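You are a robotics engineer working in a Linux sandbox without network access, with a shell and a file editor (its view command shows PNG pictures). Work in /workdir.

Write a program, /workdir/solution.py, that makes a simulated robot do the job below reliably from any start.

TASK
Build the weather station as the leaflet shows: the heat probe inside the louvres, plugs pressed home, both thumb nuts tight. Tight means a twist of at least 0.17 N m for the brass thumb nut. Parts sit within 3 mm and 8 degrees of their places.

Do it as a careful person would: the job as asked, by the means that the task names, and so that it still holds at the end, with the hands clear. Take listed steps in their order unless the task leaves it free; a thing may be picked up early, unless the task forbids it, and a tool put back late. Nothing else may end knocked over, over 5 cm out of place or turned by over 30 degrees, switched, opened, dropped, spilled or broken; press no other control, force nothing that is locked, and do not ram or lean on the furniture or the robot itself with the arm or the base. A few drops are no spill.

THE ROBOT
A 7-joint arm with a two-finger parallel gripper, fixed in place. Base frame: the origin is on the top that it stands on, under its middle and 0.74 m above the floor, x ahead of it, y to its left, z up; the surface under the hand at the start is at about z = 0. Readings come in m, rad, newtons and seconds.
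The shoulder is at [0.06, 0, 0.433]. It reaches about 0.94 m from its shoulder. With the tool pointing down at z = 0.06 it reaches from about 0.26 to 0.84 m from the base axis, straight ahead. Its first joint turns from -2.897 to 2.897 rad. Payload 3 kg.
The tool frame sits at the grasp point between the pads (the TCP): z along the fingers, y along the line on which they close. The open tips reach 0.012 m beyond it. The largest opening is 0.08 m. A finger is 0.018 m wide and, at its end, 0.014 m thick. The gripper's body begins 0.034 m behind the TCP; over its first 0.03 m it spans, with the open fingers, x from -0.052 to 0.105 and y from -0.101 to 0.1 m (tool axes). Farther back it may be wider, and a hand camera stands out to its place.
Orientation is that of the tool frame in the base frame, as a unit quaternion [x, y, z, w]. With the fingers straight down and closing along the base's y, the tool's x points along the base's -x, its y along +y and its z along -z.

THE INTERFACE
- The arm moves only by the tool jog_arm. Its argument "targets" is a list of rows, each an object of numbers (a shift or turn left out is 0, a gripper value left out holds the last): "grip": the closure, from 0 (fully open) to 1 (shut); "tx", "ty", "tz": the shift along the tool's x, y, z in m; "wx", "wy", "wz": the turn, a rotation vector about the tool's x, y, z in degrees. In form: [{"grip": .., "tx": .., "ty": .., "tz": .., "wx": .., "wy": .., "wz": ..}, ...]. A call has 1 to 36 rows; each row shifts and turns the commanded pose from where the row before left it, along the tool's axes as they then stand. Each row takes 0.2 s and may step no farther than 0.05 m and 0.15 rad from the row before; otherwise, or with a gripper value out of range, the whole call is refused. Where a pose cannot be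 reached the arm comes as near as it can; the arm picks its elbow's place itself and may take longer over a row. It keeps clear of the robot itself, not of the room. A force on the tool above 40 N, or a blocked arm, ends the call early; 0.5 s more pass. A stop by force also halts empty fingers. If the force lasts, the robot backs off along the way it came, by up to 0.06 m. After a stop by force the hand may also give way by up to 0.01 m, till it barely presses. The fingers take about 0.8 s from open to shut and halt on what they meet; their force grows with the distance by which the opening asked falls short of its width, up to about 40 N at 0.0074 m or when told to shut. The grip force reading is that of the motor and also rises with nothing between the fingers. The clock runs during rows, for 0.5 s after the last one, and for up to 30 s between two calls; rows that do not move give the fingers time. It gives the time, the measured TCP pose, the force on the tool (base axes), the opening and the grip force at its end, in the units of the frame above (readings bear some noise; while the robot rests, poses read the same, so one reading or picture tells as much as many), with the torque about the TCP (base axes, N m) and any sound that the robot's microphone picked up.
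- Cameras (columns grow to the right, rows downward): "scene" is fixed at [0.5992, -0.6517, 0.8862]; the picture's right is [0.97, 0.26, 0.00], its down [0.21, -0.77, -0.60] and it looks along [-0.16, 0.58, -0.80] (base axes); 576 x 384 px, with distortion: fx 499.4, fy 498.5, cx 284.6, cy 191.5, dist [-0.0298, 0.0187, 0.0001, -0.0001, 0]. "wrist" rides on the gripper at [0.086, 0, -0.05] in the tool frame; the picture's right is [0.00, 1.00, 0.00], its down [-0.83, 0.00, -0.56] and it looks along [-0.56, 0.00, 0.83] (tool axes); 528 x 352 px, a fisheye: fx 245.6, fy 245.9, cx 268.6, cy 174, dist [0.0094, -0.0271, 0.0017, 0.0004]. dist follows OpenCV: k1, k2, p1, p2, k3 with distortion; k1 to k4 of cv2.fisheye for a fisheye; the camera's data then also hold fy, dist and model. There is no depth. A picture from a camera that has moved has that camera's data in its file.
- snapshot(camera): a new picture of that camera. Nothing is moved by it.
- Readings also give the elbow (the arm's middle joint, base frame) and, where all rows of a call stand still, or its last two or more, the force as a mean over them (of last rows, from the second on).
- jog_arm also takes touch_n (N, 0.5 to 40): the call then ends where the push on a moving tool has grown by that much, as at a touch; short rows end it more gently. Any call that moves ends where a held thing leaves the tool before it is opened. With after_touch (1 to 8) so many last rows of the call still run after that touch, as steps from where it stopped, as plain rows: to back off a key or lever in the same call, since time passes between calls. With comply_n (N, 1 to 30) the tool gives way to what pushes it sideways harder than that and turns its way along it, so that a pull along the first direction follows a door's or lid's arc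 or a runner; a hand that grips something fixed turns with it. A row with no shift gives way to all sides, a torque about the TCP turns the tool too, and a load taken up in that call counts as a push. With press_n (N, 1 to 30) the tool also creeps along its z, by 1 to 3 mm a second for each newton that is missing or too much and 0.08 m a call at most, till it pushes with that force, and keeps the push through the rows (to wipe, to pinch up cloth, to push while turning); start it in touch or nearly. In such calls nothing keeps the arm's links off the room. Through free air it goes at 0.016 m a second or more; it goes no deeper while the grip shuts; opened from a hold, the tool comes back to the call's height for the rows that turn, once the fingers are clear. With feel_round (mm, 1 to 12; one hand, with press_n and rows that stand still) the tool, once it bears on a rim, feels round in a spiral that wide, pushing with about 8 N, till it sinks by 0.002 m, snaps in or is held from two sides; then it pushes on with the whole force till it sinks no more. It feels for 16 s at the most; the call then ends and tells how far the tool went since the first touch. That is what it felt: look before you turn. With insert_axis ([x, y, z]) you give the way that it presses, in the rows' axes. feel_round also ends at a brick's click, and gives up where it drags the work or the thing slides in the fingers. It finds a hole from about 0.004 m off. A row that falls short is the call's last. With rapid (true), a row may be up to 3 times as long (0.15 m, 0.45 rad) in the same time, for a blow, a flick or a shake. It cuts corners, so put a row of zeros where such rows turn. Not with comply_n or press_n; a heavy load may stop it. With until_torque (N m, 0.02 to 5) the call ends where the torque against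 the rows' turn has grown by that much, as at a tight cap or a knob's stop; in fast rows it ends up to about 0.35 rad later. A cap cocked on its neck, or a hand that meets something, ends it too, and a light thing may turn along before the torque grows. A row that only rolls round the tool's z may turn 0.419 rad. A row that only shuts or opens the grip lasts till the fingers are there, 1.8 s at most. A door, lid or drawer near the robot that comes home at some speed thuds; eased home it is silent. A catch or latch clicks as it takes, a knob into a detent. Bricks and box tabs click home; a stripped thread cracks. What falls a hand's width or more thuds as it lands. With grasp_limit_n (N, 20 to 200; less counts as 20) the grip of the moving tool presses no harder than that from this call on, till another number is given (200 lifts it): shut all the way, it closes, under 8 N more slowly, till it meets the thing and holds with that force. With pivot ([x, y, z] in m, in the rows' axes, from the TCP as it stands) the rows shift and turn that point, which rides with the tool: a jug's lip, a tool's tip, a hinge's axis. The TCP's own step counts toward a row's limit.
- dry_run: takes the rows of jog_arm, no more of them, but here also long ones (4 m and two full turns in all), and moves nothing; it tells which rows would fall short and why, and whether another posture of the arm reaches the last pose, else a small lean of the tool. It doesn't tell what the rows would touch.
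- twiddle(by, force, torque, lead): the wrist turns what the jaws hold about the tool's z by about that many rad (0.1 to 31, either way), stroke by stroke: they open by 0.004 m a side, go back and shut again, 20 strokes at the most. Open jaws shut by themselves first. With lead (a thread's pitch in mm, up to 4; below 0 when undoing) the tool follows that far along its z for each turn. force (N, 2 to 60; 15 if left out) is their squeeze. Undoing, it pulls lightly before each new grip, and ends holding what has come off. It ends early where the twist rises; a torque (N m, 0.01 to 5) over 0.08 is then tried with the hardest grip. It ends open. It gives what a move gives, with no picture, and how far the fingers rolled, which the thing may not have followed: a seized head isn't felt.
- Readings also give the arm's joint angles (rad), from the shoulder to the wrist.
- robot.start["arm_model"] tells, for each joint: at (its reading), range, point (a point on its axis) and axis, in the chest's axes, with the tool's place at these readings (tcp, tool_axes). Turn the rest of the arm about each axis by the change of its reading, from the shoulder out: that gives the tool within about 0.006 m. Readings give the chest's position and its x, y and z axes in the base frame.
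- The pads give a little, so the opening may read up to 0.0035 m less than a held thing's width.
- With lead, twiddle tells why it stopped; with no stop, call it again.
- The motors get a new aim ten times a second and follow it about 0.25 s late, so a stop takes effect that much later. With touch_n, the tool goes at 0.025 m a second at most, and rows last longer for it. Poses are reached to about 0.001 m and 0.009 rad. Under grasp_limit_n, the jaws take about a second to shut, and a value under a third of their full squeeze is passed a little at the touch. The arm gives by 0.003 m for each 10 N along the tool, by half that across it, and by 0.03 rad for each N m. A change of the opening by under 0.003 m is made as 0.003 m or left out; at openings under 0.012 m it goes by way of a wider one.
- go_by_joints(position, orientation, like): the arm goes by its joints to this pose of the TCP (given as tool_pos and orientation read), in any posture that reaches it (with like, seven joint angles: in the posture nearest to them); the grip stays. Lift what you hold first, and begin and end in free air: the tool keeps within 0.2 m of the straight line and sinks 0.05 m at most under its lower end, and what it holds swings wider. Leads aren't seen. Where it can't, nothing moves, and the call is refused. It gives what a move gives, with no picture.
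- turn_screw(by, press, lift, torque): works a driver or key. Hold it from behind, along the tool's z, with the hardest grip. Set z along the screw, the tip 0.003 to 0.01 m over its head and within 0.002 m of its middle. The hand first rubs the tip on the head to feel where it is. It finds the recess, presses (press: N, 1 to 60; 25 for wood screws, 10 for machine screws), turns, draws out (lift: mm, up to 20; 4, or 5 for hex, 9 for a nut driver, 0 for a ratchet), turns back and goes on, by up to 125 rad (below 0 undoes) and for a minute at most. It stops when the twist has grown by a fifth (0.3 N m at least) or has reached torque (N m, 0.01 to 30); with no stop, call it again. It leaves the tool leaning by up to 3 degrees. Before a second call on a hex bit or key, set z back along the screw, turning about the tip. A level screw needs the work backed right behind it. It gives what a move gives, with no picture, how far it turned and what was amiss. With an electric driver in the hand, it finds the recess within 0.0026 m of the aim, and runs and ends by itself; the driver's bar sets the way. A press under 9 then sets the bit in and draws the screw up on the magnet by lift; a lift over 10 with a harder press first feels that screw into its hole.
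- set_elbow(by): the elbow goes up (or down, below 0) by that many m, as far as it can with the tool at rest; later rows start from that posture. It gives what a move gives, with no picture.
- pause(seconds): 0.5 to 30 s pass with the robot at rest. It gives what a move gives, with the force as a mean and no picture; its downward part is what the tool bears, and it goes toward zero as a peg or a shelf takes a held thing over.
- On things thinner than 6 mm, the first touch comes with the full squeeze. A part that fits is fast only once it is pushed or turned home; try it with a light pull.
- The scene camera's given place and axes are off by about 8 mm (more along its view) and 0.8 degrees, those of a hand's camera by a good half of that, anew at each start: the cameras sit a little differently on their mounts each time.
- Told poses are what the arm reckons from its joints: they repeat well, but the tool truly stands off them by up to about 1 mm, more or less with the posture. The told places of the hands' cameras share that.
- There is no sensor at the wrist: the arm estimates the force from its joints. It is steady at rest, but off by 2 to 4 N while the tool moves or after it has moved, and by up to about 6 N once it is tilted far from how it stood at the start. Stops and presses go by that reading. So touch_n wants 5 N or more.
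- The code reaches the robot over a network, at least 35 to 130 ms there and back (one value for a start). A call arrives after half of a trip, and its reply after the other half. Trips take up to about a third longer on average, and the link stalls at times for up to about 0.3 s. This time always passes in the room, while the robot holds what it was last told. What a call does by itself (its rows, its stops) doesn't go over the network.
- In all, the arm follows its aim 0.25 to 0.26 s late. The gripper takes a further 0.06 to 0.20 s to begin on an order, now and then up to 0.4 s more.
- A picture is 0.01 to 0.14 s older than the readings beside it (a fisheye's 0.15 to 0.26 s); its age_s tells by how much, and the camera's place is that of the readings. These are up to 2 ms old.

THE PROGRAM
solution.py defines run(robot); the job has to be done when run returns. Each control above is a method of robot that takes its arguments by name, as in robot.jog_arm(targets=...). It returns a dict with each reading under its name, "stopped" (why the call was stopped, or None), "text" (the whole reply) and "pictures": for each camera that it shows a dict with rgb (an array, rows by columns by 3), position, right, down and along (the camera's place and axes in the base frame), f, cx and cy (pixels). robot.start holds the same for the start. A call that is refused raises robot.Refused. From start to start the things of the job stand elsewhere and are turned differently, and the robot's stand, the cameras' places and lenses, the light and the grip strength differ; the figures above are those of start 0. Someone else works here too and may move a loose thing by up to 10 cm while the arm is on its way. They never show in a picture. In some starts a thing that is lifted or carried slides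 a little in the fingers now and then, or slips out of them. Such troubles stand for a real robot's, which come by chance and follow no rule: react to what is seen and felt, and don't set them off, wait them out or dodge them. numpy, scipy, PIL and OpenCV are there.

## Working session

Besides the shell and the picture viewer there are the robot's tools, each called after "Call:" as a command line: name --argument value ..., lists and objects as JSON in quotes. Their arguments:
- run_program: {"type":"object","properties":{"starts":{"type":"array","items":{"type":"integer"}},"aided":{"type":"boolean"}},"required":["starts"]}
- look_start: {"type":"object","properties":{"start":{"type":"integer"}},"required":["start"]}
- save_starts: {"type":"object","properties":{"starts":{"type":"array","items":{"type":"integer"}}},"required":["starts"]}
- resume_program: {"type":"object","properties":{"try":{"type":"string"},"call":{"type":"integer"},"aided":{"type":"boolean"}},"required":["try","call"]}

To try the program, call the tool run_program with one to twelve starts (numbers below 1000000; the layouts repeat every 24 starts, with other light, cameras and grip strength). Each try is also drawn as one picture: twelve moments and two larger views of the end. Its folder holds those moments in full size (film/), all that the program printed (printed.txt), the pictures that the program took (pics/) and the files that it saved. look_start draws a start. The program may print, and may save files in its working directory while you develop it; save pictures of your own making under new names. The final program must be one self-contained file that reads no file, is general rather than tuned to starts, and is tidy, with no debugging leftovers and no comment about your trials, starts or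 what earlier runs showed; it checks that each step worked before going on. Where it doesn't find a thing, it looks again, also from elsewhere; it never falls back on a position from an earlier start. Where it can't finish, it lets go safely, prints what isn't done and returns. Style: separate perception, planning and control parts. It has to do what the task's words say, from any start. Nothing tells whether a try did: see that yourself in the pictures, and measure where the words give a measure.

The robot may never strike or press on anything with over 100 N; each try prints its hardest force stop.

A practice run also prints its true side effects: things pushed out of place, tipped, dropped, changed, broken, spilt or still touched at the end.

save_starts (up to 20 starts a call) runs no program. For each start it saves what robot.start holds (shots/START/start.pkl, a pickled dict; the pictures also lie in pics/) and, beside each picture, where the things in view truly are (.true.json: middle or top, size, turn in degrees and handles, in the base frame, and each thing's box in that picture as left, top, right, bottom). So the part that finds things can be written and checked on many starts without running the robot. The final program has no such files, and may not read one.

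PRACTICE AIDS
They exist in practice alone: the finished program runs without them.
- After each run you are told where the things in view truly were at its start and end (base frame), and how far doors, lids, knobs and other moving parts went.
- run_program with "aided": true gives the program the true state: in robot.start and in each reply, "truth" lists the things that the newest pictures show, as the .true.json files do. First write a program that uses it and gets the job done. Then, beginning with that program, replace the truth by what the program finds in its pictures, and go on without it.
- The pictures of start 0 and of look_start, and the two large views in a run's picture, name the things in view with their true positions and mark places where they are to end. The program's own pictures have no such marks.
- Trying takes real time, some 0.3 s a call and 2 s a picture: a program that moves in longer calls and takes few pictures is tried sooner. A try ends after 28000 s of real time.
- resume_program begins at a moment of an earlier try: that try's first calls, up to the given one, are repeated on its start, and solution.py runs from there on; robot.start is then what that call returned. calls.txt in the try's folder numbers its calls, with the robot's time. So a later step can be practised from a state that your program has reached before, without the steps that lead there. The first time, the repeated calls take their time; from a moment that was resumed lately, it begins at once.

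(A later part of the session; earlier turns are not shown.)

```bash
cd /workdir && wc -l src/*.py && cat src/s1_geom.py
```

```text
  285 src/s1_geom.py
  213 src/s2_models.py
  545 src/s3_vision.py
  270 src/s4_plan.py
 1313 total
"""Builds the weather station of the leaflet with a seven-joint arm and its wrist camera.

The file has five parts: geometry (shapes of the kit and the hand), perception (finding
and measuring things in pictures), planning (grasps, postures and paths), control (moving,
gripping and pressing) and the job itself.  Poses are 4 x 4 matrices and lengths are in
metres; only the tables of shapes are written in millimetres.
"""
from dataclasses import dataclass, field
from functools import cached_property, lru_cache
import itertools

import cv2
import numpy as np
from scipy.optimize import least_squares
from scipy.spatial import ConvexHull, cKDTree
from scipy.spatial.transform import Rotation

MM = 1e-3
DEG = np.pi / 180
X, Y, Z = np.eye(3)


# ======================================================================================
# Geometry
# ======================================================================================

def norm(v):
    return np.linalg.norm(v, axis=-1)


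def unit(v):
    v = np.asarray(v, float)
    return v / np.maximum(norm(v), 1e-12)[..., None]


def wrap(angle, period=2 * np.pi):
    return (angle + period / 2) % period - period / 2


def shift(*xyz):
    pose = np.eye(4)
    pose[:3, 3] = np.ravel(xyz)
    return pose


def turn(rotvec):
    pose = np.eye(4)
    pose[:3, :3] = cv2.Rodrigues(np.asarray(rotvec, float))[0]
    return pose


def inverse(pose):
    result = np.eye(4)
    result[:3, :3] = pose[:3, :3].T
    result[:3, 3] = -pose[:3, 3] @ pose[:3, :3]
    return result


def apply(pose, points):
    return np.asarray(points) @ pose[:3, :3].T + pose[:3, 3]


def placed(pose, position):
    """The pose with its turn kept and its origin at position."""
    result = pose.copy()
    result[:3, 3] = position
    return result


def rotvec_of(pose):
    return Rotation.from_matrix(pose[:3, :3]).as_rotvec()


def angle_between(a, b):
    return np.arccos(np.clip((np.sum(a[:3, :3] * b[:3, :3]) - 1) / 2, -1, 1))


def heading_of(pose):
    return np.arctan2(pose[1, 0], pose[0, 0])


def tilt_of(pose):
    return np.arccos(np.clip(pose[2, 2], -1, 1))


def turn_onto(a, b):
    """The least turn that takes the direction a to the direction b."""
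    axis = np.cross(a, b)
    if norm(axis) < 1e-9:
        return np.eye(4) if a @ b > 0 else turn(unit(np.cross(a, Y if abs(a[1]) < 0.9 else X)) * np.pi)
    return turn(unit(axis) * np.arctan2(norm(axis), a @ b))


def nudged(pose, step, centre):
    """The pose shifted by step[:3] and turned by step[3:] about centre, in its own axes."""
    return pose @ shift(centre + step[:3]) @ turn(step[3:]) @ shift(-centre)


def step_between(a, b, centre):
    """The step for which nudged(a, step, centre) is b."""
    relative = inverse(a) @ b
    return np.r_[apply(relative, centre) - centre, rotvec_of(relative)]


def blend(a, b, share):
    """The pose that lies this share of the straight way from a to b."""
    position = a[:3, 3] + share * (b[:3, 3] - a[:3, 3])
    return placed(a @ turn(share * rotvec_of(inverse(a) @ b)), position)


def circle(diameter, z, at=(0, 0), corners=24):
    angles = (np.arange(corners) + 0.5) * 2 * np.pi / corners
    radius = diameter / 2 / np.sinc(1 / corners)
    return np.c_[at[0] + radius * np.cos(angles), at[1] + radius * np.sin(angles), np.full(corners, z)]


def oblong(length, width, z, at=(0, 0), radius=0):
    points = []
    for quarter, (sx, sy) in enumerate(((1, 1), (-1, 1), (-1, -1), (1, -1))):
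        for angle in (quarter + np.linspace(0, 1, 5 if radius else 1)) * np.pi / 2:
            points.append([at[0] + sx * (length / 2 - radius) + radius * np.cos(angle),
                           at[1] + sy * (width / 2 - radius) + radius * np.sin(angle), z])
    return np.array(points)


class Solid:
    """A convex body whose skin runs through a stack of rings, given in millimetres."""

    def __init__(self, paint, rings, pose=None):
        self.paint = paint
        self.rings = np.array(rings, float)
        if pose is not None:
            self.rings = apply(pose, self.rings)
        self.rings *= MM
        low, high = self.rings[:-1], self.rings[1:]
        self.sides = unit(np.cross(np.roll(high, -1, 1) - low, high - np.roll(low, -1, 1)))
        self.axis = unit(np.cross(low[0], np.roll(low[0], -1, 0)).sum(0))
        self.normals = np.vstack([self.sides.reshape(-1, 3), -self.axis, self.axis])
        anchors = np.vstack([low.reshape(-1, 3), self.rings[0, 0], self.rings[-1, 0]])
        self.offsets = np.sum(self.normals * anchors, 1)
        self.corners = self.rings.reshape(-1, 3)
        self.centre = (self.corners.min(0) + self.corners.max(0)) / 2
        self.radius = norm(self.corners - self.centre).max()

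    def edges(self):
        """For each edge its two ends and the normals of the two faces that meet in it."""
        cap = np.broadcast_to(self.axis, self.rings[:1].shape)
        faces = np.concatenate([-cap, self.sides, cap])
        around = np.stack([self.rings, np.roll(self.rings, -1, 1), faces[:-1], faces[1:]], 2)
        along = np.stack([self.rings[:-1], self.rings[1:], np.roll(self.sides, 1, 1), self.sides], 2)
        return np.vstack([around.reshape(-1, 4, 3), along.reshape(-1, 4, 3)])

    def skin(self, spacing):
        """Evenly scattered points of the surface and their normals."""
        low, high = self.rings[:-1], self.rings[1:]
        low_next, high_next = np.roll(low, -1, 1), np.roll(high, -1, 1)
        fans = [np.stack([low, low_next, high_next], 2), np.stack([low, high_next, high], 2)]
        for ring in (self.rings[0, ::-1], self.rings[-1]):
            fans.append(np.stack([0 * ring + ring.mean(0), ring, np.roll(ring, -1, 0)], 1))
        a, b, c = np.vstack([fan.reshape(-1, 3, 3) for fan in fans]).transpose(1, 0, 2)
        normals = np.cross(b - a, c - a)
        area = np.cumsum(norm(normals)) / 2
        count = np.arange(int(area[-1] / spacing ** 2) + 1) + 0.5
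        face = np.searchsorted(area, count / len(count) * area[-1])
        u, v = np.sqrt(count * 0.754877666 % 1)[:, None], (count * 0.569840291 % 1)[:, None]
        return a[face] * (1 - u) + u * (b[face] * (1 - v) + c[face] * v), unit(normals[face])

    def distance(self, points):
        """About how far the points are outside the body; below zero inside it."""
        return (points @ self.normals.T - self.offsets).max(-1)

    def cuts(self, eye, rays, lengths):
        """Which rays from the eye run into the body within their lengths."""
        rate = rays @ self.normals.T
        rate[np.abs(rate) < 1e-9] = 1e-9
        reach = (self.offsets - self.normals @ eye) / rate
        enter = np.where(rate < 0, reach, 0).max(1)
        leave = np.where(rate > 0, reach, np.inf).min(1)
        return enter < np.minimum(leave, lengths)


def box(paint, length, width, low, high, at=(0, 0), radius=0, pose=None):
    return Solid(paint, [oblong(length, width, z, at, radius) for z in (low, high)], pose)


def tapered(paint, *levels, radius=0):
    """A body with oblong sections, given as (z, length, width)."""
    return Solid(paint, [oblong(length, width, z, radius=radius) for z, length, width in levels])


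def turned(paint, *levels, at=(0, 0), corners=24, pose=None):
    """A round body, given as (z, diameter)."""
    return Solid(paint, [circle(diameter, z, at, corners) for z, diameter in levels], pose)


class Shape:
    """A rigid thing made of convex solids.  Rims outline the mouths of its holes."""

    def __init__(self, solids, rims=(), spacing=1.5 * MM):
        self.solids, self.spacing = solids, spacing
        self.rims = [rim * MM for rim in rims]
        self.corners = np.vstack([solid.corners for solid in solids])
        self.centre = (self.corners.min(0) + self.corners.max(0)) / 2
        self.radius = norm(self.corners - self.centre).max()

    @cached_property
    def edges(self):
        """All edges as (start, end, normal, normal), and the paint that each one bounds."""
        edges = [solid.edges() for solid in self.solids]
        paints = [solid.paint for solid in self.solids] + ["hole"] * len(self.rims)
        for rim in self.rims:
            facing = 0 * rim + unit(np.cross(rim, np.roll(rim, -1, 0)).sum(0))
            edges.append(np.stack([rim, np.roll(rim, -1, 0), facing, facing], 1))
        return np.vstack(edges), np.repeat(paints, [len(group) for group in edges])

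    @cached_property
    def marks(self):
        """Points along the edges, with what is needed to tell whether a camera sees them."""
        edges, paints = self.edges
        span = edges[:, 1] - edges[:, 0]
        counts = np.maximum(1, np.round(norm(span) / self.spacing)).astype(int)
        edge = np.repeat(np.arange(len(edges)), counts)
        share = np.concatenate([(np.arange(count) + 0.5) / count for count in counts])
        sharp = (np.sum(edges[:, 2] * edges[:, 3], 1) < np.cos(50 * DEG)) | (paints == "hole")
        return dict(point=edges[edge, 0] + share[:, None] * span[edge], span=(span / counts[:, None])[edge],
                    normals=edges[edge, 2:], sharp=sharp[edge], paint=paints[edge], edge=edge, share=share)

    @cached_property
    def skin(self):
        """Points of the outer surface with their normals and paints."""
        patches = [solid.skin(1.6 * self.spacing) for solid in self.solids]
        points, normals = (np.vstack(column) for column in zip(*patches))
        paints = np.repeat([solid.paint for solid in self.solids], [len(p) for p, _ in patches])
        keep = self.distance(points + 0.1 * MM * normals) > 0
        for rim in self.rims:
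            keep &= ~np.all((points > rim.min(0) - 0.3 * MM) & (points < rim.max(0) + 0.3 * MM), 1)
        return dict(point=points[keep], normal=normals[keep], paint=paints[keep])

    @cached_property
    def cloud(self):
        """Points that stand for the shape when clearances are worked out."""
        points = np.vstack([self.corners, self.marks["point"][self.marks["sharp"]], self.skin["point"]])
        _, first = np.unique(np.round(points / (1.6 * self.spacing)), axis=0, return_index=True)
        return points[first]

    def distance(self, points):
        return np.min([solid.distance(points) for solid in self.solids], 0)

    def hides(self, eye, points, slack=0.7 * MM):
        """Which points the shape hides from the eye; all in the shape's own frame."""
        lengths = norm(points - eye)
        rays = (points - eye) / lengths[:, None]
        hidden = np.zeros(len(points), bool)

        def passing(body):
            offset = body.centre - eye
            along = rays @ offset
            return (offset @ offset - along ** 2 < body.radius ** 2) & (along - body.radius < lengths)

        if passing(self).any():
            for solid in self.solids:
                near = np.flatnonzero(passing(solid) & ~hidden)
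                if len(near):
                    hidden[near] = solid.cuts(eye, rays[near], lengths[near] - slack)
        return hidden

    def marks_seen(self, eye):
        """Points on outlines and on creases that face the eye, their stretches of edge and the ways outward."""
        marks = self.marks
        facing = np.einsum("nij,nj->ni", marks["normals"], unit(eye - marks["point"]))
        outline = (facing[:, 0] > 0) != (facing[:, 1] > 0)
        chosen = np.flatnonzero(outline | (marks["sharp"] & (facing.min(1) > 0.1)))
        outward = unit(marks["normals"][chosen].sum(1))
        shown = ~self.hides(eye, marks["point"][chosen] + 0.05 * MM * outward)
        chosen = chosen[shown]
        return marks["point"][chosen], marks["span"][chosen], outward[shown] * outline[chosen, None]

    def patches_seen(self, eye, count, least=0.2):
        """Up to so many points of the skin in view, their paints and how squarely they face the eye."""
        skin = self.skin
        facing = np.sum(skin["normal"] * unit(eye - skin["point"]), 1)
        chosen = np.flatnonzero(facing > least)
        chosen = chosen[::len(chosen) // count + 1]
        chosen = chosen[~self.hides(eye, skin["point"][chosen] + 0.3 * MM * skin["normal"][chosen])]
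        return skin["point"][chosen], skin["paint"][chosen], facing[chosen]
```

```bash
cd /workdir && cat src/s2_models.py
```

```text
ALONG_X = turn(Y * np.pi / 2)
MAT_TOP = 6 * MM
MAT_SIZE = np.array([680, 320]) * MM
ROD_X, ROD_TIP = 36, 123


@dataclass(frozen=True)
class Pinch:
    """A way to hold a part: the middle of the pads, the width and the headings of the closing line."""
    point: tuple
    width: float
    headings: tuple = tuple(range(0, 180, 15))
    cost: float = 0.0


@dataclass(eq=False)
class Kind:
    """A sort of thing.  It looks the same after a turn by 1 / symmetry about its upright axis."""
    name: str
    shape: Shape
    symmetry: int = 1
    pinches: tuple = ()

    @property
    def is_round(self):
        return self.symmetry >= 12

    @cached_property
    def twins(self):
        return [turn(Z * 2 * np.pi * k / self.symmetry) for k in range(self.symmetry)]

    @cached_property
    def rests(self):
        """Ways to lie, as turns from upright: stable ones on level ground, leaning ones and all the others."""
        planes = ConvexHull(self.shape.corners).equations
        hulls = [ConvexHull(solid.corners) for solid in self.shape.solids]
        middle = np.average([hull.points.mean(0) for hull in hulls], 0, [hull.volume for hull in hulls])
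        heights = -(planes[:, :3] @ middle + planes[:, 3])
        feet = middle + heights[:, None] * planes[:, :3]
        stable = np.flatnonzero((feet @ planes[:, :3].T + planes[:, 3]).max(1) < 0.02 * MM)
        slanted = [apply(turn(Z * heading * DEG) @ turn(Y * tilt * DEG), -Z)
                   for tilt in range(27, 180, 27) for heading in range(0, 360, 30)]
        groups = {"upright": [-Z], "stable": planes[stable[np.argsort(heights[stable])], :3],
                  "leaning": slanted[:12], "propped": slanted[12:]}
        downs, rests = [0 * Z], {group: [] for group in groups}
        for group, candidates in groups.items():
            for down in candidates:
                if max((apply(twin, downs) @ down).max() for twin in self.twins) < np.cos(22 * DEG):
                    downs.append(down)
                    rests[group].append(turn_onto(down, -Z))
        return rests


@dataclass(eq=False)
class Thing:
    kind: Kind
    pose: np.ndarray

    @property
    def shape(self):
        return self.kind.shape

    @property
    def centre(self):
        return apply(self.pose, self.shape.centre)

    def at(self, pose):
        return Thing(self.kind, pose)

    def twin_near(self, pose):
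        """Of the poses in which the thing looks as it does, the one turned most like this one."""
        if self.kind.is_round:
            return placed(turn_onto(pose[:3, 2], self.pose[:3, 2]) @ pose, self.pose[:3, 3])
        return min((self.pose @ twin for twin in self.kind.twins), key=lambda twin: angle_between(twin, pose))

    def off(self, pose):
        """The farthest that a point of the thing lies from where it would be in this pose."""
        return norm(apply(self.twin_near(pose), self.shape.corners) - apply(pose, self.shape.corners)).max()


def plug_pin(paint, diameter, length):
    return turned(paint, (0, diameter - 2.4), (3.8, diameter), (length, diameter), corners=12)


def square_peg():
    return tapered("black", (0, 5.8, 5.8), (2.1, 8, 8), (13, 8, 8))


def base_shape():
    solids = [box("slate", 210, 110, 0, 8, (42, 0), 8), box("black", 16, 16, 8, 19),
              box("white", 14, 14, 8, 18, (0, -43)), box("white", 14, 36, 8, 18, (80, -20)),
              box("brass", 14, 14, 8, 20, (76, 40)), box("black", 18, 18, 8, 22, (122, 36))]
    for side in (-1, 1):
        solids += [box("black", 3, 52, 8, 15, (122 + side * 16.5, -24)),
                   box("black", 36, 3, 8, 15, (122, -24 + side * 24.5)),
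                   box("slate", 16, 28, 8, 20, (side * ROD_X, 0)),
                   turned("steel", (20, 5.8), (ROD_TIP - 3.3, 5.8), (ROD_TIP, 2.8), at=(side * ROD_X, 0), corners=12)]
    rims = [circle(4, 19, corners=12), circle(4, 18, (0, -43), 12), circle(5, 20, (76, 40), 12),
            oblong(8.3, 8.3, 22, (122, 36)), oblong(4.2, 24.2, 18, (80, -20))]
    return Shape(solids, rims, 2.5 * MM)


def screen_shape(solids, rims):
    """A louvre plate with its feet and rod holes, and with these further solids and rims."""
    plate = [box("white", 100, 56, 4, 12, radius=6), box("white", 90, 46, 12, 15, radius=5)]
    feet = [box("white", 14, 28, 0, 4, (x, 0)) for x in (-ROD_X, ROD_X)]
    holes = [circle(7.1, z, (x, 0), 12)[::way] for x in (-ROD_X, ROD_X) for z, way in ((15, 1), (0, -1))]
    return Shape(plate + feet + solids, holes + rims, 2 * MM)


def cell_shape():
    levels = [(2.2 * (1 - np.cos(angle)), 2.2 * (1 - np.sin(angle))) for angle in np.linspace(0.15, np.pi / 2, 4)]
    levels += [(22 - z, inset) for z, inset in levels[::-1]]
    return Shape([Solid("purple", [oblong(28 - 2 * inset, 44 - 2 * inset, z, radius=2.2 - inset)
                                   for z, inset in levels])])


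def logger_shape():
    chips = [box("black", 11.8, 9.4, 16.6, 18, (0, y)) for y in (-17.4, 17.4)]
    return Shape([tapered("brass", (0, 1.7, 21.7), (1.8, 4, 24), (8, 4, 24)), box("black", 26, 50, 8, 15),
                  box("green", 28, 52, 15, 16.6, radius=2), box("black", 9, 22, 16.6, 23.6)] + chips,
                 [oblong(3.3, 16.2, 23.6)])


def vane_shape():
    shaft = shift(0, 0, 12.5) @ ALONG_X
    return Shape([turned("yellow", (0, 16), (29.4, 16), (32, 12)),
                  turned("yellow", (-18, 3.1), (16, 3.1), corners=8, pose=shaft),
                  turned("steel", (16, 9.2), (23, 9.2), (31.6, 0.5), corners=12, pose=shaft),
                  Solid("yellow", [oblong(23, 1.5, -40), oblong(5, 1.5, -18)], shaft)],
                 [circle(4.6, 0, corners=12)[::-1]])


def cup_wheel_shape():
    solids = [turned("black", (0, 16), (29.4, 16), (32, 12))]
    dome = [(9 * np.sin(angle), 18 * np.cos(angle)) for angle in np.arange(0, 90, 20) * DEG]
    for heading in (0, 120, 240):
        arm = turn(Z * heading * DEG) @ shift(0, 0, 12)
        solids += [turned("black", (7, 3.1), (21, 3.1), corners=8, pose=arm @ ALONG_X),
                   turned("black", *dome, corners=16, pose=arm @ shift(29, -2.9, 0) @ turn(-X * np.pi / 2))]
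    return Shape(solids, [circle(4.6, 0, corners=12)[::-1]])


@lru_cache(maxsize=None)
def hand_shape(gap_mm):
    """The fingers at this opening, the gripper's body, its camera and the wrist, in the tool frame."""
    def section(side, z, width, inner, outer):
        return oblong(width, outer - inner, z, (0, side * (gap_mm + inner + outer) / 2))

    pieces = ([(-7, 18, 0, 15.3), (9, 17.6, 0, 14.3), (12, 11.5, 0, 14)],
              [(-31, 23, 14, 26.5), (-7, 18, 7.5, 15.3)],
              [(-36, 23, 7, 26.5), (-24, 21, 7, 22)])
    fingers = [Solid("hand", [section(side, *level) for level in piece]) for piece in pieces for side in (-1, 1)]
    return Shape(fingers + [
        tapered("hand", (-105, 62, 202), (-75, 59, 204), (-42, 45, 202), (-34.5, 38, 192), radius=12),
        box("hand", 26, 36, -76, -39, (-39, 0)),
        box("hand", 26, 26, -28, 0, pose=shift(86, 0, -50) @ turn(-Y * 34 * DEG)),
        box("hand", 64, 10, -5, 5, pose=shift(58, 0, -79) @ turn(-Y * 22 * DEG)),
        turned("hand", (-290, 100), (-100, 100), corners=12),
        box("hand", 70, 196, -148, -104, radius=25)], spacing=3 * MM)


BASE = Kind("base", base_shape())
SNIFFER = Kind("smoke sniffer", Shape([plug_pin("steel", 4, 10), turned("orange", (10, 19), (19, 19)),
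                                       turned("steel", (19, 17), (24.2, 17), (27, 14))]),
               24, (Pinch((0, 0, 17), 19), Pinch((0, 0, 21.5), 19, cost=0.4)))
PROBE = Kind("heat probe", Shape([plug_pin("steel", 4, 10), turned("red", (10, 14), (45, 14)),
                                  turned("beige", (45, 10), (61, 10), (63, 8))]),
             24, (Pinch((0, 0, 35), 14), Pinch((0, 0, 44), 14, cost=0.4)))
LOGGER = Kind("logger board", logger_shape(), 2,
              (Pinch((0, 0, 15), 28, (0,)), Pinch((0, 0, 19.5), 28, (0,), 0.3), Pinch((0, 0, 15), 52, (90,)),
               Pinch((0, 0, 19.5), 52, (90,), 0.3)))
CELL = Kind("cell pack", cell_shape(), 2,
            (Pinch((0, 0, 19), 28, (0,)), Pinch((0, 0, 21), 28, (0,), 0.2), Pinch((0, 0, 19), 44, (90,)),
             Pinch((0, 0, 21), 44, (90,), 0.2)))
RADIO = Kind("radio module", Shape([tapered("brass", (0, 1.3, 14.3), (1.5, 3, 16), (6.5, 3, 16)),
                                    box("blue", 18, 26, 6.5, 8.2, radius=1.5), box("steel", 17, 18, 8.2, 16)]),
             2, (Pinch((0, 0, 13), 18, (0,)), Pinch((0, 0, 15.5), 18, (0,), 0.2), Pinch((0, 0, 19), 18, (90,), 0.3),
                 Pinch((0, 0, 20.5), 18, (90,), 0.5)))
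LOUVRE = Kind("screen louvre", screen_shape([], [oblong(42, 22, 15), oblong(42, 22, 4)[::-1]]), 2,
              tuple(Pinch((x, 0, 14), 56, (90,), abs(x) / 50) for x in (0, -18, 18, -34, 34)))
ROOF = Kind("screen roof", screen_shape([box("black", 20, 20, 15, 29)], [oblong(8.3, 8.3, 29)]), 2,
            (Pinch((0, 0, 27), 20, (0, 90), 0.2),) + LOUVRE.pinches)
NUT = Kind("thumb nut", Shape([turned("brass", (0, 14), (4, 14)), turned("brass", (4, 25), (14, 25))],
                              [circle(6.6, 14, corners=12), circle(6.6, 0, corners=12)[::-1]]),
           24, (Pinch((0, 0, 13), 25), Pinch((0, 0, 16), 25, cost=0.3)))
SOLAR = Kind("solar panel", Shape([square_peg(), box("black", 14, 14, 13, 39.9),
                                   box("navy", 52, 40, -4, 4, pose=shift(0, -1.7, 39.9) @ turn(X * 25.2 * DEG))]),
             1, (Pinch((0, 0, 41), 52, (0,)),))
AERIAL = Kind("stub aerial", Shape([plug_pin("brass", 5, 11), turned("black", (11, 13), (33, 13), (37.4, 8)),
                                    turned("black", (37.4, 8), (83, 5.8))]),
              24, (Pinch((0, 0, 27), 13), Pinch((0, 0, 52), 7.7, cost=0.3)))
CROSS_ARM = Kind("cross arm", Shape([square_peg(), box("black", 14, 14, 13, 37.5), box("black", 108, 14, 37.5, 47)] + [
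    turned("steel", (47, 4), (56.6, 4), (59, 2), at=(x, 0), corners=12) for x in (-46, 46)]),
    2, (Pinch((0, 0, 39), 14, (90,)),))
VANE = Kind("wind vane", vane_shape(), 1, (Pinch((0, 0, 22), 16), Pinch((0, 0, 27), 16, cost=0.2)))
CUP_WHEEL = Kind("cup wheel", cup_wheel_shape(), 3, (Pinch((0, 0, 26), 16), Pinch((0, 0, 31.5), 16, cost=0.5)))

# The mat, and in its frame the holders that are fixed to it and the room that is kept free around it.
MAT = Kind("mat", Shape([box("mat", *MAT_SIZE / MM, 0, MAT_TOP / MM, radius=10)], spacing=6 * MM))
HOLDERS = Kind("holders", Shape(
    [box("black", 18, 18, 6, 17, at) for at in ((90, -122), (150, -115), (205, -115))]
    + [box("black", 23, 23, 6, 20, at) for at in ((282, -5), (85, 100))]
    + [box("black", 6, 45, 6, 15, (155 + side * 6.5, -35)) for side in (-1, 1)]
    + [box("black", 6, 24, 6, 13.5, (213 + side * 5, -35)) for side in (-1, 1)]))
LEAFLET = Kind("leaflet", Shape([Solid("white", [oblong(424, 140, 0, (0, 243)), oblong(424, 8, 272, (0, 309))])],
                                spacing=5 * MM))
BIN = Kind("bin", Shape([box("slate", 232, 300, 0, 68, (483, -20))], spacing=4 * MM))
SHIRT = Kind("shirt", Shape([box("orange", 200, 250, 0, 25, (-466, -42))], spacing=5 * MM))
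STAND = Kind("stand", Shape([box("black", 360, 382, 66, 103, (-30, 50)), turned("white", (0, 170), (380, 150), at=(40, 0))],
                            spacing=5 * MM))
```

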